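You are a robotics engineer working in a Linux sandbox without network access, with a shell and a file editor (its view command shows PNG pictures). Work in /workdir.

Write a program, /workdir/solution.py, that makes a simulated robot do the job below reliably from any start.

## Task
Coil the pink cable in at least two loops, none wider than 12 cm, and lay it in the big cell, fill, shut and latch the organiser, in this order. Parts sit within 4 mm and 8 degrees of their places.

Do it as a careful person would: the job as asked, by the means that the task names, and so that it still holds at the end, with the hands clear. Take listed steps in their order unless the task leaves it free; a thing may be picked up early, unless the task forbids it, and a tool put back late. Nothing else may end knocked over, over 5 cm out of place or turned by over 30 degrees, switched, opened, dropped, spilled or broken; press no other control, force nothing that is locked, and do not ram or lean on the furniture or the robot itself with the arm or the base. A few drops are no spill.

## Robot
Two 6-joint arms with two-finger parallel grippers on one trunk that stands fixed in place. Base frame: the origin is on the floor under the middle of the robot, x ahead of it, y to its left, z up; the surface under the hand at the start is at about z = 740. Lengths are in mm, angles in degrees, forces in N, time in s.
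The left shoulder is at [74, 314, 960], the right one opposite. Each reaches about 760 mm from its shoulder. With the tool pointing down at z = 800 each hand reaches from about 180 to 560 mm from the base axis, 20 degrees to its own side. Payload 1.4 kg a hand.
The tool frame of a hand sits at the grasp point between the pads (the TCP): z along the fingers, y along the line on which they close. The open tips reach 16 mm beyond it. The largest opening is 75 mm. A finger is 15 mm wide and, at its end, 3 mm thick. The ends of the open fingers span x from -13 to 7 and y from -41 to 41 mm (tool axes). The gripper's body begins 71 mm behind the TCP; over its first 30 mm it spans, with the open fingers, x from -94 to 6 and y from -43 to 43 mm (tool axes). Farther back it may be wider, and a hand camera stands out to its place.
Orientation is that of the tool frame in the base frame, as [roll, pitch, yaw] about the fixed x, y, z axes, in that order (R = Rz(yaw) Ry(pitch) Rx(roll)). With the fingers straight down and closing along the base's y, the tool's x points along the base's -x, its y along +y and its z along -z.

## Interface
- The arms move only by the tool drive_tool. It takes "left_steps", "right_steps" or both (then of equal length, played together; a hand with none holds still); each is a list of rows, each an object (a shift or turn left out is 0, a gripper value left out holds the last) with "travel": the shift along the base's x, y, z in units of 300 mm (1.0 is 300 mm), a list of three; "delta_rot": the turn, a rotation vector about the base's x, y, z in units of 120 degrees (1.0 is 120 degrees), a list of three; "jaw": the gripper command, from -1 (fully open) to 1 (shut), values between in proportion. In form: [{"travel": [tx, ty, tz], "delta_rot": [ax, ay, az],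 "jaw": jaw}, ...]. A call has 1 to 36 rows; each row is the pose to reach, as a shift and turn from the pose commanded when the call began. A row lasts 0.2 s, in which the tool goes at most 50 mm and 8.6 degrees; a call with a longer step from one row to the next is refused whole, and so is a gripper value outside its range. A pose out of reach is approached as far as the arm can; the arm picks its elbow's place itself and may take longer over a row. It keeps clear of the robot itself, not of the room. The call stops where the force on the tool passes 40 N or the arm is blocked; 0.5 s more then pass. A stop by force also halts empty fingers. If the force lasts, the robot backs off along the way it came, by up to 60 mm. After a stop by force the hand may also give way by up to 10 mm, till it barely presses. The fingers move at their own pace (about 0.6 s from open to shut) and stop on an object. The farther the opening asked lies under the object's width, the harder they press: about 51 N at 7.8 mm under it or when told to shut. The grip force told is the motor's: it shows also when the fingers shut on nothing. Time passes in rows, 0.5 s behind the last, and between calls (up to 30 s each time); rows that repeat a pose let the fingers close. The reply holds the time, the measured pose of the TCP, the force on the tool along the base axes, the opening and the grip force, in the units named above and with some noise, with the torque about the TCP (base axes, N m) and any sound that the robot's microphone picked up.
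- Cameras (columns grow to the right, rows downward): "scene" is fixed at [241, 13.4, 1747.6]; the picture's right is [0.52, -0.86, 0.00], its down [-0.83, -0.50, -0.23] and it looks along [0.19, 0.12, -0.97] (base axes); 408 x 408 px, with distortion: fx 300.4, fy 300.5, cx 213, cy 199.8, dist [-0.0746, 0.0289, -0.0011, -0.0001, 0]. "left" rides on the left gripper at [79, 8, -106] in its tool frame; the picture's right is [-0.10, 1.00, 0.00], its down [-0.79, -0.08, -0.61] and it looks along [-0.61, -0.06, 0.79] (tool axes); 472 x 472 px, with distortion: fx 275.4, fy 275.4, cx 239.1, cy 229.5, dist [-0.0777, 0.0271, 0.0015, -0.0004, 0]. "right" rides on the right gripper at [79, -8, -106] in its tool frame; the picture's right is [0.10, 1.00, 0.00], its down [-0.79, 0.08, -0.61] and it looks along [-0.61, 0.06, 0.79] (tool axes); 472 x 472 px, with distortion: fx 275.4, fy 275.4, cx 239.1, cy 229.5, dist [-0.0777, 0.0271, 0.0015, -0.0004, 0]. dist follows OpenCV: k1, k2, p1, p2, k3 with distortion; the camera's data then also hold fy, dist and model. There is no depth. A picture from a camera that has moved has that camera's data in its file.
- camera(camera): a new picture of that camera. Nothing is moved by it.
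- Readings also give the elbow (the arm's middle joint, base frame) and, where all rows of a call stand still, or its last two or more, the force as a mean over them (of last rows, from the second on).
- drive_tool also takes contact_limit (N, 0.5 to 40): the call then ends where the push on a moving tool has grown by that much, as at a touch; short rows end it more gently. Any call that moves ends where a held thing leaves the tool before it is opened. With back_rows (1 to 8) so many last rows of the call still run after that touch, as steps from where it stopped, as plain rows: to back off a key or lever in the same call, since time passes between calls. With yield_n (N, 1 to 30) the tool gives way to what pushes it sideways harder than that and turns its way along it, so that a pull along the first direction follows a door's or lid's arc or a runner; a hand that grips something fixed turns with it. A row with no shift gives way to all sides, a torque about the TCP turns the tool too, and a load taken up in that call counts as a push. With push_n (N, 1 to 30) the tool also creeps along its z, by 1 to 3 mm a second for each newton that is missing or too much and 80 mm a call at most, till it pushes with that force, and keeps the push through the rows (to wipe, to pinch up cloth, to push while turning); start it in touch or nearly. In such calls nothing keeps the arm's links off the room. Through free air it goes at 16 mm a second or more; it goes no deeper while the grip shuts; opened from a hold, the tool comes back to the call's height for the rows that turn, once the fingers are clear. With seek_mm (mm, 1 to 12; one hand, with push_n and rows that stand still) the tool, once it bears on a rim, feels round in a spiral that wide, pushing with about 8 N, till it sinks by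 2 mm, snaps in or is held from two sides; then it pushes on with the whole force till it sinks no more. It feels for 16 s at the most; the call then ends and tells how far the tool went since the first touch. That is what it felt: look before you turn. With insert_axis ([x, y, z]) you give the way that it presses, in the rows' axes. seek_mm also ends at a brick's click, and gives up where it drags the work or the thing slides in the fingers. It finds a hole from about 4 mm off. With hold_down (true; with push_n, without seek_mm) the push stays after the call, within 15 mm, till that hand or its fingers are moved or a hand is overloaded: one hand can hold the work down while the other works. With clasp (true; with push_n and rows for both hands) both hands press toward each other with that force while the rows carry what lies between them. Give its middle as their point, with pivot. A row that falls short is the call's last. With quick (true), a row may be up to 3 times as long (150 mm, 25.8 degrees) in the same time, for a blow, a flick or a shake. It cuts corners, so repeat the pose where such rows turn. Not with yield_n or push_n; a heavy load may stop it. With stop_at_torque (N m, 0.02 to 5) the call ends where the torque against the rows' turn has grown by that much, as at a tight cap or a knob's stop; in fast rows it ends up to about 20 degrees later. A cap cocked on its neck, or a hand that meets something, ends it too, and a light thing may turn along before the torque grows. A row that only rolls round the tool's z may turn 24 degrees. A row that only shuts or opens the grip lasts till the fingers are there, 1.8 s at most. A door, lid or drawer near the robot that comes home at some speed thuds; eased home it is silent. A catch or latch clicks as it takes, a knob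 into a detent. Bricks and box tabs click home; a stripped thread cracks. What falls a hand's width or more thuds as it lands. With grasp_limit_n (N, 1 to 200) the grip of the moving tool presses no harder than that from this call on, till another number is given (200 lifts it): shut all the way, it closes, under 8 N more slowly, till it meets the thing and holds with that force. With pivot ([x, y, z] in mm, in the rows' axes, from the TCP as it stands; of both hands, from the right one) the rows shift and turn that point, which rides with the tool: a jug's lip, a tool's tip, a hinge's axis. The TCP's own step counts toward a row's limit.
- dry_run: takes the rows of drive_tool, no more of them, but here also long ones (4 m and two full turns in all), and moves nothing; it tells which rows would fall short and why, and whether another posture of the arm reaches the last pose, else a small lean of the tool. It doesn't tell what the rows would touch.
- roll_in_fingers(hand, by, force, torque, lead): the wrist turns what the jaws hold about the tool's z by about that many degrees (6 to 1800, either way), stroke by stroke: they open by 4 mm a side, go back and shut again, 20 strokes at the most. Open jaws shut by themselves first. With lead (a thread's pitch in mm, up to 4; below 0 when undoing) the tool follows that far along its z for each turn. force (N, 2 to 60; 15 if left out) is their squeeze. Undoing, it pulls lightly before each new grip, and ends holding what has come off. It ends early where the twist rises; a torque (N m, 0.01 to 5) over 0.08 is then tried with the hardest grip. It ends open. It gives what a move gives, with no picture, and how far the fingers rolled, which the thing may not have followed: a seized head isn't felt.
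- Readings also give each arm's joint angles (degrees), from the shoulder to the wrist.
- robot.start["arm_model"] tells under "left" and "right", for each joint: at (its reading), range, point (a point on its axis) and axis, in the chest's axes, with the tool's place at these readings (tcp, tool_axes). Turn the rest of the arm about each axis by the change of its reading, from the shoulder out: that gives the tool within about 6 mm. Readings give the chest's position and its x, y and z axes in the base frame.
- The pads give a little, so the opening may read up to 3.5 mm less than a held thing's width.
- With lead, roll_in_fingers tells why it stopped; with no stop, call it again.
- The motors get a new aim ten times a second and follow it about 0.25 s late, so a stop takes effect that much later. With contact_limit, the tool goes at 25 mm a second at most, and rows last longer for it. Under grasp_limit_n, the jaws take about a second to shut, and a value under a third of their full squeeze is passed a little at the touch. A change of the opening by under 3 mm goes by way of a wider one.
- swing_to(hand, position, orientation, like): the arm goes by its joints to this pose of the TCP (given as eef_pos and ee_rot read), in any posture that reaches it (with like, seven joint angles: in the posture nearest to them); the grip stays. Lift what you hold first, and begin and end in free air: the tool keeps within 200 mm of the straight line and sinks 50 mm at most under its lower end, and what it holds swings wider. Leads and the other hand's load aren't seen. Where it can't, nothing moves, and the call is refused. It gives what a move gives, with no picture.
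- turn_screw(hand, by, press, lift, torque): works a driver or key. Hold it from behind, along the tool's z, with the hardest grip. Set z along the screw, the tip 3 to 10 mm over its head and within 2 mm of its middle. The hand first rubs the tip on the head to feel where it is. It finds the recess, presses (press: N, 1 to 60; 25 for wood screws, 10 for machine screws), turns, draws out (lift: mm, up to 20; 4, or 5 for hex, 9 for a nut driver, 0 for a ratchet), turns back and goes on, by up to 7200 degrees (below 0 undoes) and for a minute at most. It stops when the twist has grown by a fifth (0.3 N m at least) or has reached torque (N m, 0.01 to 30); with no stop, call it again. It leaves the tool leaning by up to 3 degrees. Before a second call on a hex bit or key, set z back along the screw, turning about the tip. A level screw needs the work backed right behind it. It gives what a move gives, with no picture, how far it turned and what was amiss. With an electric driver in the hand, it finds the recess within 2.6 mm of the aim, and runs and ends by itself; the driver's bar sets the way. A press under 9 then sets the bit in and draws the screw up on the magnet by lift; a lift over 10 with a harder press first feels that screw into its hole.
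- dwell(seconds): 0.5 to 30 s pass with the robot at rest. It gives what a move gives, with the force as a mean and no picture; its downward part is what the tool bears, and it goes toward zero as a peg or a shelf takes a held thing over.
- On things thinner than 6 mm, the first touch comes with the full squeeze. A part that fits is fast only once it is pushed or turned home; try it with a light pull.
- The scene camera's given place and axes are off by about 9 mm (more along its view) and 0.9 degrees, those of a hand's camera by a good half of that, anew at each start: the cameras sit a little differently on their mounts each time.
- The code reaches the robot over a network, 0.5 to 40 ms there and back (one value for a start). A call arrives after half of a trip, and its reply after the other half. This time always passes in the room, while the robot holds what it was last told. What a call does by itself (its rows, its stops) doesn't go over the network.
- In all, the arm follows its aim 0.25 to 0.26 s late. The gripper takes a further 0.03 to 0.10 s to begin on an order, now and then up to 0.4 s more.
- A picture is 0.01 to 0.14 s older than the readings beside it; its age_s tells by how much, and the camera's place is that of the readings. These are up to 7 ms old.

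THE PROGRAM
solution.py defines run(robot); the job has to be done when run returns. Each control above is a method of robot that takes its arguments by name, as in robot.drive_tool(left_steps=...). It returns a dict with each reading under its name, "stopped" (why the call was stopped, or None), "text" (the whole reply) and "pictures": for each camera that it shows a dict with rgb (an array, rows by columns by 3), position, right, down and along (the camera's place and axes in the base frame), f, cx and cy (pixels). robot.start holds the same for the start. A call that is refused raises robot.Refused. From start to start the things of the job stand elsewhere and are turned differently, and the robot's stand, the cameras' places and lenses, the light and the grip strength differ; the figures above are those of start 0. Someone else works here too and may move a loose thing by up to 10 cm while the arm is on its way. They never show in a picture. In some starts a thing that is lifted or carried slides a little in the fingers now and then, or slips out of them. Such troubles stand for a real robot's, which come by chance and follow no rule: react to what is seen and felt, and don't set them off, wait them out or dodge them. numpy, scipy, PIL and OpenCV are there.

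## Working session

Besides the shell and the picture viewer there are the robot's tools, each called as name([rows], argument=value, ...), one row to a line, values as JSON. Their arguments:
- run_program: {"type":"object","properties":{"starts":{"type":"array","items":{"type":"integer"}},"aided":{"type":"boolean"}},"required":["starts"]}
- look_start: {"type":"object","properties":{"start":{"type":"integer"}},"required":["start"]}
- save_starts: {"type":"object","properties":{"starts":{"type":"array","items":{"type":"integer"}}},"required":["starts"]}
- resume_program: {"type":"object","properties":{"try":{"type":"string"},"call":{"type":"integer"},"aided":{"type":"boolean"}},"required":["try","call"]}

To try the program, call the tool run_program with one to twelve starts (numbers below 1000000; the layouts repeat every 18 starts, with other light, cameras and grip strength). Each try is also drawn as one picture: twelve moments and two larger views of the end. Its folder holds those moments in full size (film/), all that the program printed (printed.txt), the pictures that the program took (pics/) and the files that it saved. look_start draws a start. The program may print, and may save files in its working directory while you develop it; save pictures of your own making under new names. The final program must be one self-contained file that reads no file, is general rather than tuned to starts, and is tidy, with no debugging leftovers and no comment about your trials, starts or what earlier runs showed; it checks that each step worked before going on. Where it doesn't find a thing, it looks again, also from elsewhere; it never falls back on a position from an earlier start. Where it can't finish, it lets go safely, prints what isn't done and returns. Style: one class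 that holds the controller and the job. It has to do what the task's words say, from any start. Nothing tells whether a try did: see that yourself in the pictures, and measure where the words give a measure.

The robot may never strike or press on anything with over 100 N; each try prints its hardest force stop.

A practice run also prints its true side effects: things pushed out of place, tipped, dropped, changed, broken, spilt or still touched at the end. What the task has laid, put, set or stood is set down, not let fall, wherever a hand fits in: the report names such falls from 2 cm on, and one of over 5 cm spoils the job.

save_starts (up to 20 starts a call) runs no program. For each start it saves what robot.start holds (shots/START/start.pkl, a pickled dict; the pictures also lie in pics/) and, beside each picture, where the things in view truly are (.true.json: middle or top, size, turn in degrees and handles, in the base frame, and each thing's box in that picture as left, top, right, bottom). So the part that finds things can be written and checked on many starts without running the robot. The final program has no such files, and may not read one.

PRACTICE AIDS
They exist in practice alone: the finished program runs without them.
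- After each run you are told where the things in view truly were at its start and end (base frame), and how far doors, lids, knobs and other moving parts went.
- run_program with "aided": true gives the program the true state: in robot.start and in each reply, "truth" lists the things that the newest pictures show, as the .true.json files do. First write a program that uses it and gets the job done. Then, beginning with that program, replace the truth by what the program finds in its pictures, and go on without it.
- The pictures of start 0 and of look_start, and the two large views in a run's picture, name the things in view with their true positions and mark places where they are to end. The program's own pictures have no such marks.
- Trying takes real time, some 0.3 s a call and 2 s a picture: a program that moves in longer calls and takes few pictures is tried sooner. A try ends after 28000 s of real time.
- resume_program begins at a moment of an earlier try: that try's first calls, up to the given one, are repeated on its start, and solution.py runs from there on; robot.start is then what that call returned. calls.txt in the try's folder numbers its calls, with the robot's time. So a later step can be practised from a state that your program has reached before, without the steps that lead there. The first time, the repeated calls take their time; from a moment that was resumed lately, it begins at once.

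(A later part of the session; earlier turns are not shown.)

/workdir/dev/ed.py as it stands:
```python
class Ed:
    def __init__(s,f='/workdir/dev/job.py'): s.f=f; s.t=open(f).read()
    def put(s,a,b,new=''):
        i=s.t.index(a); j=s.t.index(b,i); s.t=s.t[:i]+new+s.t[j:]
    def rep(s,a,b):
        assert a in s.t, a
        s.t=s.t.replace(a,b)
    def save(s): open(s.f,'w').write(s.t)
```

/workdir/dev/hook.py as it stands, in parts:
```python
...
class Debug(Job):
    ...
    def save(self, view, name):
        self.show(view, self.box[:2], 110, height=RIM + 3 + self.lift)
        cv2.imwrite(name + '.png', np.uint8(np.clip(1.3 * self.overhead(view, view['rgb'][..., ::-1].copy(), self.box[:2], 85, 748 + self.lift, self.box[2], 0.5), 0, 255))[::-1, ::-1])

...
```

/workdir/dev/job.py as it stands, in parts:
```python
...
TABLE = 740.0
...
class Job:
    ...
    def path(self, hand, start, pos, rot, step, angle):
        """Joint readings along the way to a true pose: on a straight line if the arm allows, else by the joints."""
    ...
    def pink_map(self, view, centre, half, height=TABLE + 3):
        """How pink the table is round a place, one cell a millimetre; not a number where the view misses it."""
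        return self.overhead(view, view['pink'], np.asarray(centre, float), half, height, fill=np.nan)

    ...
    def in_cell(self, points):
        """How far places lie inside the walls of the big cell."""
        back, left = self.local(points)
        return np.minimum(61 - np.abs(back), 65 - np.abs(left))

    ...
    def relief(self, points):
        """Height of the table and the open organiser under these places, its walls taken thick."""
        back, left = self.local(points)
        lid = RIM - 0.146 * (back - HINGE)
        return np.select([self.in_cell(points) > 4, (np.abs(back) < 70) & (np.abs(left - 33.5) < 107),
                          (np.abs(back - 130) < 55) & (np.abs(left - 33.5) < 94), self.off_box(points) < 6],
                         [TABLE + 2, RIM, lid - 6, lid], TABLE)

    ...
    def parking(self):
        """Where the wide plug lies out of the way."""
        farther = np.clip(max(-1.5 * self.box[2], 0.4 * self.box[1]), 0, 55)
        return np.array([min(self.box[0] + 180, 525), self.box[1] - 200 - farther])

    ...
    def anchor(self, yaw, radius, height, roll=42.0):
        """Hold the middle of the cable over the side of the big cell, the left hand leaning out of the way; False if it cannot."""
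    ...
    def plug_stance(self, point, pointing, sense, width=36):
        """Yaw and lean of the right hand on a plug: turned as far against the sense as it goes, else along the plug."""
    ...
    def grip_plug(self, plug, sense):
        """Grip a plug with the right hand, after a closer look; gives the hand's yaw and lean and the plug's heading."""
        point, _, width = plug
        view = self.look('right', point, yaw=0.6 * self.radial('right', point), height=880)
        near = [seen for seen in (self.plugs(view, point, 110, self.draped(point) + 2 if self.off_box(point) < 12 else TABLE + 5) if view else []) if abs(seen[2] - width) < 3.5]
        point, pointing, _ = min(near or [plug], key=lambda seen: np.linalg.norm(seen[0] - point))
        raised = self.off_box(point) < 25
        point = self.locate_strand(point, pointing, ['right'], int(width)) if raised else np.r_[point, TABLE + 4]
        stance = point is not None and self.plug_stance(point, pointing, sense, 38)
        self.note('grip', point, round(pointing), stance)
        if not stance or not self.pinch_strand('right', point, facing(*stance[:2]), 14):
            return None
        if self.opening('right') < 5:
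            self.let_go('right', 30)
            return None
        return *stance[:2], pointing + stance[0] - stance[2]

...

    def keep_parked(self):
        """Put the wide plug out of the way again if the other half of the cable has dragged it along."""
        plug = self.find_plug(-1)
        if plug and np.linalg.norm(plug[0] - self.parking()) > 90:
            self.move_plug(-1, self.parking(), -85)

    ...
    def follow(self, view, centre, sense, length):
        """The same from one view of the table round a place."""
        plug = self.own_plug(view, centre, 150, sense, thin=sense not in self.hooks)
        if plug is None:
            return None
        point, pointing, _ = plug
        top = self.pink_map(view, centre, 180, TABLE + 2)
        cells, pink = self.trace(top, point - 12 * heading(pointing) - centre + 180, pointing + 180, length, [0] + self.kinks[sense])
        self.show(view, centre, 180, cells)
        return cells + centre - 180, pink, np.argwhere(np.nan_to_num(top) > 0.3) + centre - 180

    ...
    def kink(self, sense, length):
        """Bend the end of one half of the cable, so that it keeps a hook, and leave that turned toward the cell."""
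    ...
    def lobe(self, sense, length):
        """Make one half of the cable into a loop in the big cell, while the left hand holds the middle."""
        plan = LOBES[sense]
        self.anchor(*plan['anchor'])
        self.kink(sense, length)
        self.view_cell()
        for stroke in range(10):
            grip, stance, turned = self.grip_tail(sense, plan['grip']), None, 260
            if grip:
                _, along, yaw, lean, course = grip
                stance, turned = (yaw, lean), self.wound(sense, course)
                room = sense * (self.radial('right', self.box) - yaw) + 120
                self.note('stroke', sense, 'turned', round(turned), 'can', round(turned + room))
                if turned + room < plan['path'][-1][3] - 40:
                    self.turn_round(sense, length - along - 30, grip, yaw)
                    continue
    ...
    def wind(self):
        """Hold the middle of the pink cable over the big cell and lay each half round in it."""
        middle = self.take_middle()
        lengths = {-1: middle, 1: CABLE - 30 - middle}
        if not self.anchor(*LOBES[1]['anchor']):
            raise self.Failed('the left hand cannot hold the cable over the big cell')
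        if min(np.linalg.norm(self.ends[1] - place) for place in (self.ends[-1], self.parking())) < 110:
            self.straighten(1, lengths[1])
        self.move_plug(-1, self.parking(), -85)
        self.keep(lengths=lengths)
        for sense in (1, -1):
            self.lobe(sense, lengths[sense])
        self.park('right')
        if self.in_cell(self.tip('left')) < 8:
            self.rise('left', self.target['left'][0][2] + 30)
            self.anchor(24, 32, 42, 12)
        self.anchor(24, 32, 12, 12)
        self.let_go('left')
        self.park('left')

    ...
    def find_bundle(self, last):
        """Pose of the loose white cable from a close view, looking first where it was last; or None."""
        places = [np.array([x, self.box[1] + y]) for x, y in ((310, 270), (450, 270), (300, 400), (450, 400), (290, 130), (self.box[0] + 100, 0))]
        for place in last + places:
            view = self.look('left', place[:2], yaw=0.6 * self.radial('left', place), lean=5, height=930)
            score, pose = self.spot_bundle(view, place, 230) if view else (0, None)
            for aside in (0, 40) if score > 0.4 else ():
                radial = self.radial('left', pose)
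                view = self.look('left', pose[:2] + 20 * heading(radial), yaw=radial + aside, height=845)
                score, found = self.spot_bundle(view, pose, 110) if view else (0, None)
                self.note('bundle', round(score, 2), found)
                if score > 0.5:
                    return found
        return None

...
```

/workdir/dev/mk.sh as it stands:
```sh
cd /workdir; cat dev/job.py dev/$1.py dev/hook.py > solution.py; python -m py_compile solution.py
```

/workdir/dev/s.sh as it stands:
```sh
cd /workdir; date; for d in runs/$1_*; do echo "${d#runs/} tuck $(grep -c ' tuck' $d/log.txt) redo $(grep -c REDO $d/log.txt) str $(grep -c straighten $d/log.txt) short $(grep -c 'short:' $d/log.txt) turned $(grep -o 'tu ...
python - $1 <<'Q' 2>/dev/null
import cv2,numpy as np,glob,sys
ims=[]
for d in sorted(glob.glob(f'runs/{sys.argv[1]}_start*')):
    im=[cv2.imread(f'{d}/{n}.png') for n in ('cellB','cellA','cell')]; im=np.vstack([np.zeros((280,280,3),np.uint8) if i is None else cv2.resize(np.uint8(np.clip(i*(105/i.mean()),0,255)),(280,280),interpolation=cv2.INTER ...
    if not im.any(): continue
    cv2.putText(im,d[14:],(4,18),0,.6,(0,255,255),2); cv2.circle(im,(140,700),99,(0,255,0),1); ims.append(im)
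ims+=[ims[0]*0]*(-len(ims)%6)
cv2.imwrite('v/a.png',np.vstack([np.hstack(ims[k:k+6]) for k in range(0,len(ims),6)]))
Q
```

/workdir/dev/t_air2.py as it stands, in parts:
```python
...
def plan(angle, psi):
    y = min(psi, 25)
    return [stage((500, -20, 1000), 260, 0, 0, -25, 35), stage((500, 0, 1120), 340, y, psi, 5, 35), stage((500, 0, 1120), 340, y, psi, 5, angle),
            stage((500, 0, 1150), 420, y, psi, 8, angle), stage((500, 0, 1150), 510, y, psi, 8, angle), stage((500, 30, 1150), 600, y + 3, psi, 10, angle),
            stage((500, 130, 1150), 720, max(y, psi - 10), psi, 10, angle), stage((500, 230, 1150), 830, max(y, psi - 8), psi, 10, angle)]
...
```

```bash
cd /workdir; cat > v/e77.py <<'Q'
import sys; sys.path.insert(0,'/workdir/dev')
from ed import Ed
e=Ed()
e.rep("""        places = [np.array([x, self.box[1] + y]) for x, y in ((310, 270), (450, 270), (300, 400), (450, 400), (290, 130), (self.box[0] + 100, 0))]
""","""        places = [np.array([x, self.box[1] + y]) for x, y in ((310, 270), (450, 270), (210, 270), (300, 400), (450, 400), (200, 400),
                                                              (290, 130), (210, 150), (self.box[0] + 100, 0))]
""")
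e.rep("def keep_parked(self):","def keep_parked(self, slack=90):")
e.rep("self.parking()) > 90:","self.parking()) > slack:")
e.rep("""        for sense in (1, -1):
            self.lobe(sense, lengths[sense])
""","""        self.lobe(1, lengths[1])
        self.lobe(-1, lengths[-1])
""")
e.rep("""        self.anchor(*plan['anchor'])
        self.kink(sense, length)
""","""        self.anchor(*plan['anchor'])
        if sense < 0:
            self.keep_parked(45)
        self.kink(sense, length)
""")
e.rep("""        stance = point is not None and self.plug_stance(point, pointing, sense, 38)
""","""        free = point is not None and point[2] > self.relief(point) - 10       # and not down beside a wall
        stance = free and self.plug_stance(point, pointing, sense, 38)
""")
e.rep("""        top = self.pink_map(view, centre, 180, TABLE + 2)
""","""        top = self.pink_map(view, centre, 180, TABLE + 2)
        top[self.in_cell(np.dstack(np.indices(top.shape)) + centre - 180) > 0] = 0
""")
e.save()
Q
python v/e77.py; cat dev/hook.py | head -90; cat dev/t_f.py
```

```text
import pickle, traceback, os
VARIANT = int(os.getcwd().split('start')[-1]) if 'start' in os.getcwd() else 0
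class Debug(Job):
    def note(self, *words):
        print(round(self.reply['t'], 1), *words, file=open('log.txt', 'a'))

    def keep(self, name='state', **more):
        pickle.dump(dict(error=self.error, box=self.box, level=self.level, ends=self.ends, kinks=self.kinks, start={k: v for k, v in self.robot.start.items() if k != 'pictures'}, **more), open(name + '.pkl', 'wb'))
        self.note(name.upper(), more)

    def save(self, view, name):
        self.show(view, self.box[:2], 110, height=RIM + 3 + self.lift)
        cv2.imwrite(name + '.png', np.uint8(np.clip(1.3 * self.overhead(view, view['rgb'][..., ::-1].copy(), self.box[:2], 85, 748 + self.lift, self.box[2], 0.5), 0, 255))[::-1, ::-1])

    def plot(self, top, cells):
        im = cv2.cvtColor(np.uint8(np.clip(np.nan_to_num(top, nan=.3), 0, 1) * 255), cv2.COLOR_GRAY2BGR)
        for k, c in enumerate(cells[::4]): cv2.circle(im, (int(c[1]), int(c[0])), 9 if k == 26 else 2, (0, 0, 255), -1)
        for a, b in LINES[[0, 1, 2, 3, 4, 10, 11, 12, 13]]: cv2.line(im, *(tuple(np.int32(self.placed(p)[:2] - MAP_CENTRE + MAP_HALF)[::-1].tolist()) for p in (a, b)), (0, 160, 0), 2)
        c = int(np.clip(self.box[1] - 120 - MAP_CENTRE[1] + MAP_HALF[1], 310, 610)); im = np.vstack([im, np.zeros((59, im.shape[1], 3), np.uint8)])[:, c - 310:c + 310]
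        self.tile(im[::-1, ::-1].copy())

    def snap(self, tag='', half=260):
        shot = self.robot.camera(camera='scene')['pictures']['scene']
        view = dict(focal=np.array([shot['f'], shot['fy']]), middle=np.array([shot['cx'], shot['cy']]), dist=np.array(shot['dist'], float))
        cam = np.array(shot['position'], float), np.array([shot['right'], shot['down'], shot['along']], float).T
        g = np.linspace(half, -half, 240); P = np.dstack([*np.meshgrid(self.box[0] + g, self.box[1] - 90 + g, indexing='ij'), np.full((240, 240), 750)])
        px = self.project(view, P, cam).astype(np.float32); im = cv2.remap(np.asarray(shot['rgb'], np.float32), px[..., 0], px[..., 1], cv2.INTER_CUBIC)
        im = np.uint8(np.clip(im[..., ::-1] * 110 / im.mean(), 0, 255)).copy(); cv2.putText(im, tag, (3, 14), 0, .5, (0, 255, 255), 1); self.tile(im)

    def spy(self, tag):
        truth = self.robot.camera(camera='scene').get('truth') or []
        box = [t for t in truth if t['name'] == 'guest cable organiser']; rel = []
        for t in truth if box else ():
            if 'white' in t['name']:
                d = np.array(t['centre']) - box[0]['centre']; rel.append(np.array([d[:2] @ heading(box[0]['yaw'] + 90), d[:2] @ heading(box[0]['yaw'] + 180) + 33.4, t['centre'][2] - 752, wrap(t['yaw'] - box[0]['yaw'])]))
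        self.note('spy', tag, *[t.get('now') if 'now' in t else np.r_[t['centre'], t['yaw']] for t in sorted(truth, key=lambda t: t['name']) if 'organiser' in t['name'] and abs(t.get('now', 0) - 88) > .3], *sorted(rel, key=lambda r: r[0]))

    def raw(self, hand, box=(90, 390)):
        v = self.picture(hand); a, b = box; im = cv2.resize(np.uint8(np.clip(v['rgb'][a - 40:b - 40, a:b, ::-1] * 1.4, 0, 255)), (240, 240), interpolation=cv2.INTER_AREA)
        self.tile(im)

    def tile(self, im):
        self.tiles = getattr(self, 'tiles', []) + [cv2.resize(im, (160, 160), interpolation=cv2.INTER_AREA)]
        tiles = self.tiles + [np.zeros_like(self.tiles[0])] * (-len(self.tiles) % 12)
        cv2.imwrite('tiles.png', np.vstack([np.hstack(tiles[k:k + 12]) for k in range(0, len(tiles), 12)]))

    def show(self, view, centre, half, strand=(), cell=None, yaw=0, width=0, height=TABLE + 3):
        im = np.uint8(np.clip(self.overhead(view, view['rgb'][..., ::-1].copy(), centre, half, height) * 1.3, 0, 255))
        for p in strand[9::10]: cv2.circle(im, (int(p[1]), int(p[0])), 3, (255, 255, 0), -1)
        for sg in (-1, 1) if cell is not None else ():
            a, b = (cell + sg * (width + 3) / 2 * heading(yaw + 90) + k * heading(yaw) for k in (-6, 6))
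            cv2.line(im, (int(a[1]), int(a[0])), (int(b[1]), int(b[0])), (0, 255, 0), 2)
        self.tile(im[::-1, ::-1].copy())


def run(robot):
    np.set_printoptions(precision=1, suppress=True, linewidth=200, legacy='1.25')
    if 'RESUME' in globals():
        now = robot.start; robot.start = pickle.load(open(f'/workdir/runs/{RESUME}/cal.pkl', 'rb'))['start']; s = Debug(robot)
        s.__dict__.update(pickle.load(open(f'/workdir/runs/{RESUME}/{globals().get("STATE", "state")}.pkl', 'rb'))); s.reply = {**s.reply, **now}
        [s.resume(h) for h in HANDS]
    else: s = Debug(robot)
    try: test(s, robot)
    except Exception: s.note(traceback.format_exc()[-900:]); print('EXC')
Debug.heard = lambda s: [s.note('SOUND', l[-90:]) for l in s.reply['text'].split('\n') if any(w in l for w in ('click', 'thud', 'crack'))]
_picture = Debug.picture
def _capped(s, hand):
    if s.reply['t'] > getattr(s, 'limit', 900): raise TimeoutError('time cap')
    return _picture(s, hand)
Debug.picture = _capped

def test(s, robot):
    survey, coil = s.survey, s.coil
    s.survey = lambda: (survey(), s.keep('cal'))
    s.coil = lambda: (coil(), s.keep('coiled'))
    s.limit = 880
    s.run()
```

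```bash
cd /workdir; cp dev/job.py dev/job_077.py; sh dev/mk.sh t_f
```

```text
(no output)
```

run_program(starts=[144,145,146,147,148,149,150,151,152,153,154,155])

```text
start 144: the program ran to its end; ended at 583 s after 423 calls; force stops 0; side effects: none; picture: runs/077_start144/film.png
truly, at the start (base frame, mm): pink cable middle [443.0, -170.0, 742.0]; big cell top [400.0, 95.0, 742.0], turned -81.0 degrees; guest cable organiser middle [393.0, 128.0, 753.0], turned -81.0 degrees; strapped white cable middle [416.0, 199.0, 752.0], turned -81.0 degrees; strapped white cable middle [454.0, 375.0, 750.0], turned -124.0 degrees; organiser lid middle [524.0, 148.0, 751.0], turned to 188.4 degrees (shut 0.0, open 200.0); wide pink plug middle [600.0, -126.0, 744.0], turned -85.0 degrees; small pink plug middle [605.0, -185.0, 743.0], turned -85.0 degrees
truly, at the end (base frame, mm): pink cable middle [432.0, 71.0, 750.0]; big cell top [430.0, 72.0, 742.0], turned -84.0 degrees; guest cable organiser middle [424.0, 105.0, 753.0], turned -84.0 degrees; strapped white cable middle [448.0, 175.0, 752.0], turned -83.0 degrees; strapped white cable middle [386.0, 168.0, 752.0], turned -85.0 degrees; left organiser latch middle [355.0, 154.0, 764.0], turned to 0.0 degrees (shut 0.0, open 110.0); organiser lid middle [426.0, 105.0, 773.0], turned to -0.0 degrees (shut 0.0, open 200.0); small pink plug middle [478.0, 128.0, 747.0], turned -5.0 degrees; right organiser latch middle [367.0, 42.0, 764.0], turned to 0.0 degrees (shut 0.0, open 110.0)
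truly, parts that move: organiser lid turns from 0 (shut) to 200 (open) degrees: 188.4 at the start, -0 to 188.4 on the way, -0 at the end; left organiser latch turns from 0 (shut) to 110 (open) degrees: 88 at the start, -0 to 88.5 on the way, 0 at the end; right organiser latch turns from 0 (shut) to 110 (open) degrees: 88 at the start, 0 to 88.5 on the way, 0 at the end

start 145: the program ran to its end; ended at 601 s after 449 calls; force stops 0; side effects: none; picture: runs/077_start145/film.png
truly, at the start (base frame, mm): pink cable middle [320.0, -256.0, 742.0]; big cell top [299.0, 6.0, 742.0], turned -104.0 degrees; guest cable organiser middle [305.0, 39.0, 753.0], turned -104.0 degrees; strapped white cable middle [353.0, 96.0, 752.0], turned -104.0 degrees; strapped white cable middle [335.0, 234.0, 750.0], turned -178.0 degrees; organiser lid middle [433.0, 7.0, 751.0], turned to 188.4 degrees (shut 0.0, open 200.0); wide pink plug middle [483.0, -261.0, 744.0], turned -102.0 degrees; leaflet middle [631.0, -44.0, 873.0], turned -94.0 degrees; small pink plug middle [470.0, -319.0, 743.0], turned -102.0 degrees
truly, at the end (base frame, mm): pink cable middle [329.0, -42.0, 751.0]; big cell top [328.0, -33.0, 742.0], turned -108.0 degrees; guest cable organiser middle [336.0, -1.0, 753.0], turned -108.0 degrees; strapped white cable middle [386.0, 54.0, 752.0], turned -108.0 degrees; strapped white cable middle [326.0, 72.0, 752.0], turned -106.0 degrees; left organiser latch middle [292.0, 72.0, 764.0], turned to 0.0 degrees (shut 0.0, open 110.0); small pink plug middle [351.0, -102.0, 749.0], turned -130.0 degrees; wide pink plug middle [293.0, -72.0, 750.0], turned 78.0 degrees
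truly, parts that move: organiser lid turns from 0 (shut) to 200 (open) degrees: 188.4 at the start, -0 to 188.4 on the way, -0 at the end; left organiser latch turns from 0 (shut) to 110 (open) degrees: 88 at the start, -0 to 101.7 on the way, 0 at the end; right organiser latch turns from 0 (shut) to 110 (open) degrees: 88 at the start, 0 to 88.8 on the way, 0 at the end

start 146: the program ran to its end; ended at 540 s after 401 calls; force stops 0; side effects: none; picture: runs/077_start146/film.png
truly, at the start (base frame, mm): pink cable middle [352.0, -336.0, 742.0]; big cell top [382.0, 11.0, 742.0], turned -81.0 degrees; guest cable organiser middle [375.0, 43.0, 753.0], turned -81.0 degrees; strapped white cable middle [397.0, 115.0, 752.0], turned -81.0 degrees; strapped white cable middle [335.0, 274.0, 750.0], turned -89.0 degrees; organiser lid middle [505.0, 65.0, 751.0], turned to 188.4 degrees (shut 0.0, open 200.0); wide pink plug middle [490.0, -249.0, 744.0], turned -68.0 degrees; small pink plug middle [512.0, -305.0, 743.0], turned -68.0 degrees; leaflet middle [709.0, -5.0, 873.0], turned -105.0 degrees
truly, at the end (base frame, mm): pink cable middle [410.0, 0.0, 749.0]; big cell top [411.0, 2.0, 742.0], turned -82.0 degrees; guest cable organiser middle [405.0, 35.0, 753.0], turned -82.0 degrees; strapped white cable middle [426.0, 105.0, 752.0], turned -82.0 degrees; strapped white cable middle [364.0, 96.0, 752.0], turned -81.0 degrees; left organiser latch middle [333.0, 81.0, 764.0], turned to 0.0 degrees (shut 0.0, open 110.0)
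truly, parts that move: organiser lid turns from 0 (shut) to 200 (open) degrees: 188.4 at the start, -0 to 188.5 on the way, -0 at the end; left organiser latch turns from 0 (shut) to 110 (open) degrees: 88 at the start, 0 to 88.5 on the way, 0 at the end; right organiser latch turns from 0 (shut) to 110 (open) degrees: 88 at the start, 0 to 107.8 on the way, 0 at the end

start 147: the program ran to its end; ended at 472 s after 372 calls; force stops 0; side effects: none; picture: runs/077_start147/film.png
truly, at the start (base frame, mm): pink cable middle [344.0, -246.0, 742.0]; big cell top [265.0, 21.0, 742.0], turned -114.0 degrees; guest cable organiser middle [277.0, 52.0, 753.0], turned -114.0 degrees; strapped white cable middle [335.0, 100.0, 752.0], turned -114.0 degrees; strapped white cable middle [334.0, 297.0, 750.0], turned -69.0 degrees; organiser lid middle [398.0, -2.0, 751.0], turned to 188.4 degrees (shut 0.0, open 200.0); wide pink plug middle [473.0, -145.0, 744.0], turned -63.0 degrees; small pink plug middle [500.0, -199.0, 743.0], turned -63.0 degrees; leaflet middle [677.0, 85.0, 873.0], turned -100.0 degrees
truly, at the end (base frame, mm): pink cable middle [309.0, -12.0, 764.0]; big cell top [300.0, 26.0, 742.0], turned -107.0 degrees; guest cable organiser middle [308.0, 58.0, 753.0], turned -107.0 degrees; strapped white cable middle [360.0, 112.0, 752.0], turned -107.0 degrees; strapped white cable middle [334.0, 297.0, 750.0], turned -69.0 degrees; small pink plug middle [318.0, 74.0, 747.0], turned 8.0 degrees; wide pink plug middle [283.0, -49.0, 757.0], turned -105.0 degrees
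truly, parts that move: organiser lid turns from 0 (shut) to 200 (open) degrees: 188.4 at the start, 186.7 to 188.5 on the way, 188.4 at the end; right organiser latch turns from 0 (shut) to 110 (open) degrees: 88 at the start, 88 to 88.5 on the way, 88.5 at the end; left organiser latch turns from 0 (shut) to 110 (open) degrees: 88 at the start, 88 to 88.4 on the way, 88.4 at the end
Stopped: the pink cable could not be laid in a loop. Not done: coil the pink cable in the big cell; put the white cable in its cell; shut the lid; close the left latch; close the right latch.

start 148: the program ran to its end; ended at 543 s after 397 calls; force stops 0; side effects: none; picture: runs/077_start148/film.png
truly, at the start (base frame, mm): pink cable middle [302.0, -409.0, 742.0]; big cell top [332.0, -38.0, 742.0], turned -90.0 degrees; guest cable organiser middle [330.0, -5.0, 753.0], turned -90.0 degrees; strapped white cable middle [363.0, 62.0, 752.0], turned -90.0 degrees; strapped white cable middle [431.0, 209.0, 750.0], turned 94.0 degrees; organiser lid middle [462.0, -4.0, 751.0], turned to 188.4 degrees (shut 0.0, open 200.0); wide pink plug middle [448.0, -336.0, 744.0], turned -74.0 degrees; small pink plug middle [464.0, -394.0, 743.0], turned -74.0 degrees
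truly, at the end (base frame, mm): pink cable middle [364.0, -77.0, 749.0]; big cell top [367.0, -73.0, 742.0], turned -94.0 degrees; guest cable organiser middle [368.0, -40.0, 753.0], turned -94.0 degrees; strapped white cable middle [404.0, 25.0, 752.0], turned -93.0 degrees; strapped white cable middle [341.0, 29.0, 752.0], turned -94.0 degrees; wide pink plug middle [337.0, -126.0, 751.0], turned 100.0 degrees; right organiser latch middle [300.0, -91.0, 764.0], turned to 0.0 degrees (shut 0.0, open 110.0)
truly, parts that move: organiser lid turns from 0 (shut) to 200 (open) degrees: 188.4 at the start, -0 to 188.5 on the way, -0 at the end; left organiser latch turns from 0 (shut) to 110 (open) degrees: 88 at the start, -0 to 88.5 on the way, 0 at the end; right organiser latch turns from 0 (shut) to 110 (open) degrees: 88 at the start, -0 to 88.5 on the way, 0 at the end

start 149: the program ran to its end; ended at 610 s after 449 calls; force stops 0; side effects: none; picture: runs/077_start149/film.png
truly, at the start (base frame, mm): pink cable middle [343.0, -236.0, 742.0]; big cell top [258.0, -6.0, 742.0], turned -67.0 degrees; guest cable organiser middle [243.0, 24.0, 753.0], turned -67.0 degrees; strapped white cable middle [248.0, 99.0, 752.0], turned -67.0 degrees; strapped white cable middle [244.0, 220.0, 750.0], turned -149.0 degrees; organiser lid middle [365.0, 75.0, 751.0], turned to 188.4 degrees (shut 0.0, open 200.0); small pink plug middle [509.0, -220.0, 743.0], turned -103.0 degrees; wide pink plug middle [523.0, -162.0, 744.0], turned -103.0 degrees; leaflet middle [679.0, 81.0, 873.0], turned -93.0 degrees
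truly, at the end (base frame, mm): pink cable middle [324.0, -8.0, 751.0]; big cell top [331.0, -5.0, 742.0], turned -74.0 degrees; guest cable organiser middle [320.0, 27.0, 753.0], turned -74.0 degrees; strapped white cable middle [332.0, 100.0, 752.0], turned -74.0 degrees; strapped white cable middle [272.0, 81.0, 752.0], turned -73.0 degrees; left organiser latch middle [244.0, 64.0, 764.0], turned to 0.0 degrees (shut 0.0, open 110.0); right organiser latch middle [274.0, -44.0, 764.0], turned to 0.0 degrees (shut 0.0, open 110.0); small pink plug middle [354.0, -44.0, 748.0], turned -109.0 degrees
truly, parts that move: organiser lid turns from 0 (shut) to 200 (open) degrees: 188.4 at the start, -0 to 188.5 on the way, -0 at the end; left organiser latch turns from 0 (shut) to 110 (open) degrees: 88 at the start, 0 to 88.5 on the way, 0 at the end; right organiser latch turns from 0 (shut) to 110 (open) degrees: 88 at the start, -0 to 88.5 on the way, 0 at the end

start 150: the program ran to its end; ended at 575 s after 428 calls; force stops 0; side effects: none; picture: runs/077_start150/film.png
truly, at the start (base frame, mm): pink cable middle [392.0, -352.0, 742.0]; big cell top [322.0, -91.0, 742.0], turned -100.0 degrees; guest cable organiser middle [327.0, -58.0, 753.0], turned -100.0 degrees; strapped white cable middle [371.0, 2.0, 752.0], turned -100.0 degrees; strapped white cable middle [527.0, 115.0, 750.0], turned 58.0 degrees; organiser lid middle [457.0, -82.0, 751.0], turned to 188.4 degrees (shut 0.0, open 200.0); wide pink plug middle [545.0, -359.0, 744.0], turned -122.0 degrees; small pink plug middle [513.0, -410.0, 743.0], turned -122.0 degrees
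truly, at the end (base frame, mm): pink cable middle [351.0, -124.0, 751.0]; big cell top [349.0, -123.0, 742.0], turned -105.0 degrees; guest cable organiser middle [356.0, -90.0, 753.0], turned -105.0 degrees; strapped white cable middle [404.0, -32.0, 752.0], turned -103.0 degrees; strapped white cable middle [342.0, -18.0, 752.0], turned -103.0 degrees; right organiser latch middle [280.0, -128.0, 764.0], turned to 0.0 degrees (shut 0.0, open 110.0); wide pink plug middle [324.0, -129.0, 747.0], turned 68.0 degrees; organiser lid middle [358.0, -91.0, 773.0], turned to -0.0 degrees (shut 0.0, open 200.0); small pink plug middle [408.0, -99.0, 746.0], turned -46.0 degrees
truly, parts that move: organiser lid turns from 0 (shut) to 200 (open) degrees: 188.4 at the start, -0 to 188.5 on the way, -0 at the end; left organiser latch turns from 0 (shut) to 110 (open) degrees: 88 at the start, 0 to 88.5 on the way, 0 at the end; right organiser latch turns from 0 (shut) to 110 (open) degrees: 88 at the start, 0 to 88.5 on the way, 0 at the end

start 151: the program ran to its end; ended at 598 s after 440 calls; force stops 0; side effects: none; picture: runs/077_start151/film.png
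truly, at the start (base frame, mm): pink cable middle [304.0, -326.0, 742.0]; big cell top [289.0, 10.0, 742.0], turned -118.0 degrees; guest cable organiser middle [303.0, 40.0, 753.0], turned -118.0 degrees; strapped white cable middle [364.0, 83.0, 752.0], turned -118.0 degrees; strapped white cable middle [271.0, 245.0, 750.0], turned -178.0 degrees; organiser lid middle [420.0, -22.0, 751.0], turned to 188.4 degrees (shut 0.0, open 200.0); wide pink plug middle [431.0, -223.0, 744.0], turned -62.0 degrees; small pink plug middle [459.0, -276.0, 743.0], turned -62.0 degrees; leaflet middle [670.0, 129.0, 873.0], turned -79.0 degrees
truly, at the end (base frame, mm): pink cable middle [292.0, -20.0, 751.0]; big cell top [300.0, -3.0, 742.0], turned -126.0 degrees; guest cable organiser middle [318.0, 25.0, 753.0], turned -126.0 degrees; strapped white cable middle [383.0, 61.0, 752.0], turned -126.0 degrees; strapped white cable middle [333.0, 100.0, 752.0], turned -127.0 degrees; left organiser latch middle [299.0, 108.0, 764.0], turned to 0.0 degrees (shut 0.0, open 110.0)
truly, parts that move: organiser lid turns from 0 (shut) to 200 (open) degrees: 188.4 at the start, -0 to 190.6 on the way, -0 at the end; left organiser latch turns from 0 (shut) to 110 (open) degrees: 88 at the start, 0 to 88.5 on the way, 0 at the end; right organiser latch turns from 0 (shut) to 110 (open) degrees: 88 at the start, 0 to 88.6 on the way, 0 at the end

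start 152: the program ran to its end; ended at 602 s after 445 calls; force stops 0; side effects: none; picture: runs/077_start152/film.png
truly, at the start (base frame, mm): pink cable middle [297.0, -239.0, 742.0]; big cell top [295.0, -10.0, 742.0], turned -89.0 degrees; guest cable organiser middle [293.0, 23.0, 753.0], turned -89.0 degrees; strapped white cable middle [325.0, 91.0, 752.0], turned -89.0 degrees; strapped white cable middle [456.0, 313.0, 750.0], turned -127.0 degrees; organiser lid middle [425.0, 25.0, 751.0], turned to 188.4 degrees (shut 0.0, open 200.0); wide pink plug middle [427.0, -209.0, 744.0], turned -94.0 degrees; small pink plug middle [423.0, -269.0, 743.0], turned -94.0 degrees; leaflet middle [688.0, 47.0, 873.0], turned -91.0 degrees
truly, at the end (base frame, mm): pink cable middle [333.0, -57.0, 753.0]; big cell top [333.0, -48.0, 742.0], turned -95.0 degrees; guest cable organiser middle [334.0, -14.0, 753.0], turned -95.0 degrees; strapped white cable middle [372.0, 50.0, 752.0], turned -95.0 degrees; strapped white cable middle [308.0, 55.0, 752.0], turned -95.0 degrees; right organiser latch middle [266.0, -65.0, 764.0], turned to 0.0 degrees (shut 0.0, open 110.0); wide pink plug middle [290.0, -50.0, 750.0], turned -73.0 degrees; left organiser latch middle [275.0, 47.0, 764.0], turned to 0.0 degrees (shut 0.0, open 110.0)
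truly, parts that move: organiser lid turns from 0 (shut) to 200 (open) degrees: 188.4 at the start, -0 to 188.7 on the way, -0 at the end; left organiser latch turns from 0 (shut) to 110 (open) degrees: 88 at the start, 0 to 88.5 on the way, 0 at the end; right organiser latch turns from 0 (shut) to 110 (open) degrees: 88 at the start, -0 to 88.5 on the way, 0 at the end

start 153: the program ran to its end; ended at 628 s after 459 calls; force stops 0; side effects: none; picture: runs/077_start153/film.png
truly, at the start (base frame, mm): pink cable middle [311.0, -261.0, 742.0]; big cell top [240.0, 100.0, 742.0], turned -124.0 degrees; guest cable organiser middle [258.0, 129.0, 753.0], turned -124.0 degrees; strapped white cable middle [323.0, 165.0, 752.0], turned -124.0 degrees; strapped white cable middle [355.0, 325.0, 750.0], turned 33.0 degrees; organiser lid middle [367.0, 55.0, 751.0], turned to 188.4 degrees (shut 0.0, open 200.0); wide pink plug middle [451.0, -177.0, 744.0], turned -70.0 degrees; small pink plug middle [472.0, -234.0, 743.0], turned -70.0 degrees; leaflet middle [689.0, 100.0, 873.0], turned -90.0 degrees
truly, at the end (base frame, mm): pink cable middle [310.0, 66.0, 751.0]; big cell top [310.0, 74.0, 742.0], turned -130.0 degrees; guest cable organiser middle [330.0, 101.0, 753.0], turned -130.0 degrees; strapped white cable middle [398.0, 131.0, 752.0], turned -131.0 degrees; strapped white cable middle [349.0, 171.0, 752.0], turned -130.0 degrees; left organiser latch middle [316.0, 185.0, 764.0], turned to 0.0 degrees (shut 0.0, open 110.0); organiser lid middle [331.0, 100.0, 773.0], turned to -0.0 degrees (shut 0.0, open 200.0); small pink plug middle [350.0, 111.0, 748.0], turned 9.0 degrees; right organiser latch middle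 [245.0, 99.0, 764.0], turned to 0.0 degrees (shut 0.0, open 110.0); wide pink plug middle [335.0, 40.0, 754.0], turned -19.0 degrees
truly, parts that move: organiser lid turns from 0 (shut) to 200 (open) degrees: 188.4 at the start, -0 to 189.8 on the way, -0 at the end; right organiser latch turns from 0 (shut) to 110 (open) degrees: 88 at the start, 0 to 89.1 on the way, 0 at the end; left organiser latch turns from 0 (shut) to 110 (open) degrees: 88 at the start, 0 to 88.5 on the way, 0 at the end

start 154: the program ran to its end; ended at 549 s after 428 calls; force stops 0; side effects: none; picture: runs/077_start154/film.png
truly, at the start (base frame, mm): pink cable middle [365.0, -256.0, 742.0]; big cell top [355.0, 145.0, 742.0], turned -67.0 degrees; guest cable organiser middle [340.0, 175.0, 753.0], turned -67.0 degrees; strapped white cable middle [345.0, 250.0, 752.0], turned -67.0 degrees; strapped white cable middle [280.0, 367.0, 750.0], turned 134.0 degrees; organiser lid middle [462.0, 226.0, 751.0], turned to 188.4 degrees (shut 0.0, open 200.0); wide pink plug middle [511.0, -184.0, 744.0], turned -74.0 degrees; small pink plug middle [527.0, -242.0, 743.0], turned -75.0 degrees
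truly, at the end (base frame, mm): pink cable middle [348.0, 135.0, 752.0]; big cell top [340.0, 141.0, 742.0], turned -76.0 degrees; guest cable organiser middle [331.0, 173.0, 753.0], turned -76.0 degrees; strapped white cable middle [347.0, 245.0, 752.0], turned -76.0 degrees; strapped white cable middle [280.0, 367.0, 750.0], turned 134.0 degrees; small pink plug middle [384.0, 189.0, 748.0], turned 1.0 degrees; organiser lid middle [459.0, 204.0, 751.0], turned to 188.4 degrees (shut 0.0, open 200.0); wide pink plug middle [433.0, 108.0, 769.0], turned -135.0 degrees
truly, parts that move: organiser lid turns from 0 (shut) to 200 (open) degrees: 188.4 at the start, 187.7 to 188.7 on the way, 188.4 at the end; left organiser latch turns from 0 (shut) to 110 (open) degrees: 88 at the start, 88 to 88.4 on the way, 88.4 at the end; right organiser latch turns from 0 (shut) to 110 (open) degrees: 88 at the start, 88 to 88.6 on the way, 88.6 at the end
Stopped: the pink cable could not be laid in a loop. Not done: coil the pink cable in the big cell; put the white cable in its cell; shut the lid; close the left latch; close the right latch.

start 155: the program ran to its end; ended at 640 s after 464 calls; force stops 0; side effects: none; picture: runs/077_start155/film.png
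truly, at the start (base frame, mm): pink cable middle [318.0, -271.0, 742.0]; big cell top [419.0, -26.0, 742.0], turned -69.0 degrees; guest cable organiser middle [405.0, 4.0, 753.0], turned -69.0 degrees; strapped white cable middle [413.0, 79.0, 752.0], turned -69.0 degrees; strapped white cable middle [382.0, 204.0, 750.0], turned -165.0 degrees; wide pink plug middle [417.0, -241.0, 744.0], turned -120.0 degrees; small pink plug middle [387.0, -293.0, 743.0], turned -120.0 degrees; organiser lid middle [529.0, 51.0, 751.0], turned to 188.4 degrees (shut 0.0, open 200.0)
truly, at the end (base frame, mm): pink cable middle [410.0, -36.0, 749.0]; big cell top [417.0, -27.0, 742.0], turned -71.0 degrees; guest cable organiser middle [404.0, 3.0, 753.0], turned -71.0 degrees; strapped white cable middle [411.0, 79.0, 752.0], turned -71.0 degrees; strapped white cable middle [352.0, 56.0, 752.0], turned -71.0 degrees; right organiser latch middle [362.0, -70.0, 764.0], turned to 0.0 degrees (shut 0.0, open 110.0); left organiser latch middle [325.0, 35.0, 764.0], turned to 0.0 degrees (shut 0.0, open 110.0)
truly, parts that move: organiser lid turns from 0 (shut) to 200 (open) degrees: 188.4 at the start, -0 to 189.1 on the way, -0 at the end; right organiser latch turns from 0 (shut) to 110 (open) degrees: 88 at the start, 0 to 92.5 on the way, 0 at the end; left organiser latch turns from 0 (shut) to 110 (open) degrees: 88 at the start, -0 to 88.5 on the way, 0 at the end
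```

```bash
cd /workdir; sh dev/s.sh 077; for s in 147 154; do echo == $s; grep -v -e sweep -e holds runs/077_start$s/log.txt | cut -c1-140 | awk '/cellB|laid/{f=1} f' | head -75; done
```

```text
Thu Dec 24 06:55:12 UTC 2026
077_start144 tuck 0 redo 0 str 1 short 0 turned 269 268  467.3 578.6 DONE
077_start145 tuck 1 redo 0 str 1 short 0 turned 246 243 244  488.1 597.6 DONE
077_start146 tuck 0 redo 0 str 0 short 0 turned 262 260  425.0 535.5 DONE
077_start147 tuck 0 redo 0 str 3 short 5 turned 245   463.4 FAILED the pink cable could not be laid in a loop
077_start148 tuck 0 redo 0 str 0 short 0 turned 270 289  418.2 538.7 DONE
077_start149 tuck 0 redo 0 str 0 short 1 turned 267 260  463.1 605.2 DONE
077_start150 tuck 0 redo 0 str 0 short 0 turned 250 255  441.1 571.5 DONE
077_start151 tuck 0 redo 0 str 1 short 0 turned 238 244  480.4 594.6 DONE
077_start152 tuck 0 redo 0 str 0 short 0 turned 270 242  438.1 598.0 DONE
077_start153 tuck 0 redo 0 str 1 short 1 turned 254 232  495.7 623.8 DONE
077_start154 tuck 2 redo 1 str 5 short 0 turned 268 277   535.5 FAILED the pink cable could not be laid in a loop
077_start155 tuck 1 redo 0 str 0 short 0 turned 251 294  493.4 635.4 DONE
== 147
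333.3 laid None 222
336.1 own 1 [37. 12.] 11.8 0.9 4.1
339.9 own -1 [ 178. -181.] 18.7 1.8 12.5
341.0 own -1 [ 178. -180.] 18.7 0.9 12.5
342.2 own -1 [ 177. -179.] 18.7 0.9 12.5
351.1 tail 32 [ 155. -140.] -63 yaw 117 0 30 1.3 bend -55
354.6 taut 341 404
365.0 own -1 [  12. -229.] 17.0 0.4 10.1
366.3 own -1 [  11. -230.] 17.0 0.2 10.1
374.9 tail 88 [  91. -201.] -99 yaw 81 0 30 1.1 bend 68
379.0 taut 327 336
388.6 own -1 [ -14. -101.] 17.9 1.0 10.9
389.8 own -1 [ -15. -103.] 17.4 0.4 10.3
397.4 tail 152 [  76. -141.] -101 yaw 79 0 30 1.5 bend 34
402.3 taut 325 322
407.6 turn round 168 142 147 0 -16 -52
414.5 relocate 20 210 [-2.9  1.5  0.2] -0.1
416.7 own -1 [ -9. -73.] 17.0 1.4 6.2
416.7 traced 154 [  1.1 -20. ] 0.6046511627906976
416.7 hook 0.48 [-8.  8.] -63
416.7 no tail grip 128 [ 20.6 -69.3] 30 0.9736842105263158
418.0 own -1 [ -7. -74.] 17.0 1.4 6.2
419.2 own -1 [-10. -74.] 17.0 0.3 6.2
419.2 no tail grip 128 [   1.7 -118.7] 30 0.7105263157894737
420.4 own -1 [ -6. -72.] 17.0 0.3 6.1
424.8 short: 12 ['row 4 (row 4: the arm would meet the other arm; short by 12.0 mm and 5.0 degrees)']
424.8 strand right [260.1 -50.4] 180 0.6 [260.8 -48.5 758. ]
424.8 grip [260.8 -48.5 758. ] 180 None
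424.8 straighten None
427.9 own -1 [ -5. -72.] 17.0 0.2 6.1
429.1 own -1 [ -8. -76.] 15.5 0.5 4.1
429.1 no tail grip 128 [  -0.9 -112.8] 30 0.7894736842105263
430.3 own -1 [ -6. -72.] 17.0 0.3 6.1
431.5 own -1 [ -9. -76.] 15.5 0.5 4.1
431.5 no tail grip 128 [   0.1 -114.1] 30 0.8157894736842105
434.0 own -1 [ -6. -72.] 17.0 0.3 6.1
435.2 own -1 [ -9. -75.] 16.9 0.2 6.0
435.2 no tail grip 128 [   2.2 -103.5] 30 0.7631578947368421
436.5 own -1 [ -6. -72.] 17.0 0.3 6.1
437.7 own -1 [ -9. -75.] 16.9 0.2 6.0
437.7 no tail grip 128 [   5.7 -117.3] 30 0.7894736842105263
438.9 own -1 [ -6. -72.] 17.0 0.3 6.1
443.3 short: 13 ['row 4 (row 4: the arm would meet the other arm; short by 12.0 mm and 5.0 degrees)']
443.3 strand right [259.6 -50.5] 179 0.6 [260.7 -47.7 755.5]
443.3 grip [260.7 -47.7 755.5] 179 None
443.3 straighten None
446.2 own -1 [ -6. -72.] 17.0 0.2 6.1
447.4 own -1 [ -9. -75.] 16.1 0.2 4.9
447.4 no tail grip 128 [   2.5 -105.6] 30 0.7631578947368421
448.6 own -1 [ -6. -72.] 17.0 0.3 6.1
449.8 own -1 [ -9. -76.] 16.9 0.2 6.0
449.8 no tail grip 128 [   0.1 -117.5] 30 0.8157894736842105
452.2 own -1 [ -6. -72.] 17.0 0.3 6.1
453.5 own -1 [ -9. -76.] 16.9 0.2 6.1
453.5 no tail grip 128 [  -2.  -115.6] 30 0.7894736842105263
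454.7 own -1 [ -6. -72.] 17.0 0.3 6.1
455.9 own -1 [ -9. -76.] 16.1 0.2 4.9
455.9 no tail grip 128 [   2.8 -114.7] 30 0.7894736842105263
457.2 own -1 [ -6. -72.] 17.0 0.3 6.1
461.5 short: 12 ['row 4 (row 4: the arm would meet the other arm; short by 12.0 mm and 5.0 degrees)']
461.5 strand right [259.5 -50.2] 179 0.6 [260.2 -48.3 758. ]
461.5 grip [260.2 -48.3 758. ] 179 None
461.5 straighten None
463.4 FAILED the pink cable could not be laid in a loop
== 154
344.8 laid None 312
346.3 own 1 [-4. 46.] 11.0 0.8 4.1
350.3 own -1 [ 173. -224.] 19.4 1.6 13.5
351.3 own -1 [ 173. -222.] 18.7 0.9 12.5
352.6 own -1 [ 172. -221.] 18.7 0.9 12.5
362.0 tail 32 [ 153. -181.] -66 yaw 114 12 30 2.1 bend -58
365.9 taut 399 408
376.2 own -1 [  58. -263.] 10.7 1.6 5.9
377.5 own -1 [  57. -266.] 9.8 1.5 6.2
385.3 tail 88 [ 125. -238.] -114 yaw 66 0 30 1.7 bend 97
389.8 taut 385 394
399.5 own -1 [  18. -162.] 11.0 1.6 5.7
400.8 own -1 [  16. -162.] 9.8 1.4 6.2
409.3 tail 152 [  99. -189.] -80 yaw 100 0 30 1.7 bend 74
415.0 taut 389 380
420.2 turn round 232 182 146 13 -11 -51
428.6 relocate 29 265 [-14.4  -5.   -4.5] -0.4
430.4 own -1 [ 84. -91.] 10.7 1.6 5.9
430.4 traced -151 [169.  116.8] 0.16279069767441862
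430.4 hook 0.58 [-4. -2.] -15
439.0 tail 128 [  15. -142.] 115 yaw 115 0 30 1.5 bend 74
439.0 stroke -1 turned 277 can 453
461.1 relocate 25 195 [-0.2 -0.6  0. ] 0.1
461.1 own -1 [ 88. -23.] 18.8 2.6 8.9
461.1 laid 26.7 119
466.0 strand right [419.9 120.5] -53 0.71 [424.4 125.8 765.5]
466.0 grip [424.4 125.8 765.5] -53 None
466.0 tuck [420.2 125. ] -51 19 None 74.5
468.5 relocate 25 193 [ 0.1 -0.1 -0. ] -0.3
468.5 own -1 [ 88. -23.] 18.7 0.9 8.7
468.5 laid 27.0 117
473.3 strand right [419.7 121.1] -53 0.71 [423.9 125.4 765.5]
473.3 grip [423.9 125.4 765.5] -53 None
473.3 tuck [420.5 124.9] -51 19 None 74.5
475.9 relocate 25 190 [-0.2  0.1  0. ] -0.4
475.9 own -1 [ 88. -23.] 18.8 0.9 8.9
475.9 laid 26.7 116
475.9 REDO
479.6 own -1 [118. -23.] 20.5 2.2 14.7
484.2 strand right [449.9 125.5] -58 0.71 [429.2 118.  763. ]
484.2 grip [429.2 118.  763. ] -58 None
484.2 straighten None
487.5 own -1 [113. -23.] 19.0 1.1 12.5
488.8 own -1 [113. -22.] 20.5 1.6 14.6
488.8 no tail grip 128 [ 77.7 -29. ] 30 0.5263157894736842
490.0 own -1 [116. -25.] 19.6 1.3 13.4
494.6 strand right [429.1 112.8] -57 0.71 [432.1 116.8 765.5]
494.6 grip [432.1 116.8 765.5] -57 None
494.6 straighten None
498.0 own -1 [113. -23.] 19.0 1.1 12.5
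499.2 own -1 [113. -22.] 20.6 1.7 14.8
499.2 no tail grip 128 [103.7  -6.3] 6 0.5789473684210527
500.5 own -1 [116. -25.] 19.0 1.1 12.5
501.7 own -1 [112. -23.] 19.6 1.3 13.3
501.7 no tail grip 128 [104.7  -5.6] 6 0.5789473684210527
504.2 own -1 [114. -23.] 19.6 1.3 13.3
505.4 own -1 [114. -22.] 20.5 1.6 14.7
505.4 no tail grip 128 [103.4 -15.7] 6 0.5263157894736842
506.7 own -1 [116. -25.] 18.8 1.0 12.3
508.0 own -1 [113. -23.] 20.3 1.6 14.3
508.0 no tail grip 128 [ 80.1 -36.1] 30 0.5
509.3 own -1 [116. -25.] 19.0 1.1 12.6
513.7 strand right [431.7 114.7] -57 0.7 [429.9 113.7 770.5]
513.7 grip [429.9 113.7 770.5] -57 None
513.7 straighten None
517.2 own -1 [114. -22.] 19.6 1.3 13.3
518.5 own -1 [113. -22.] 20.3 1.5 14.3
518.5 no tail grip 128 [104.3  -9.5] 6 0.631578947368421
519.9 own -1 [116. -25.] 19.6 1.3 13.4
521.1 own -1 [113. -22.] 20.5 1.7 14.6
521.1 no tail grip 128 [100.8 -16.8] 6 0.5526315789473685
523.6 own -1 [114. -22.] 19.6 1.2 13.3
524.8 own -1 [113. -23.] 20.3 1.5 14.3
524.8 no tail grip 128 [104.9  -5.2] 6 0.631578947368421
526.1 own -1 [116. -25.] 19.4 1.2 13.1
```

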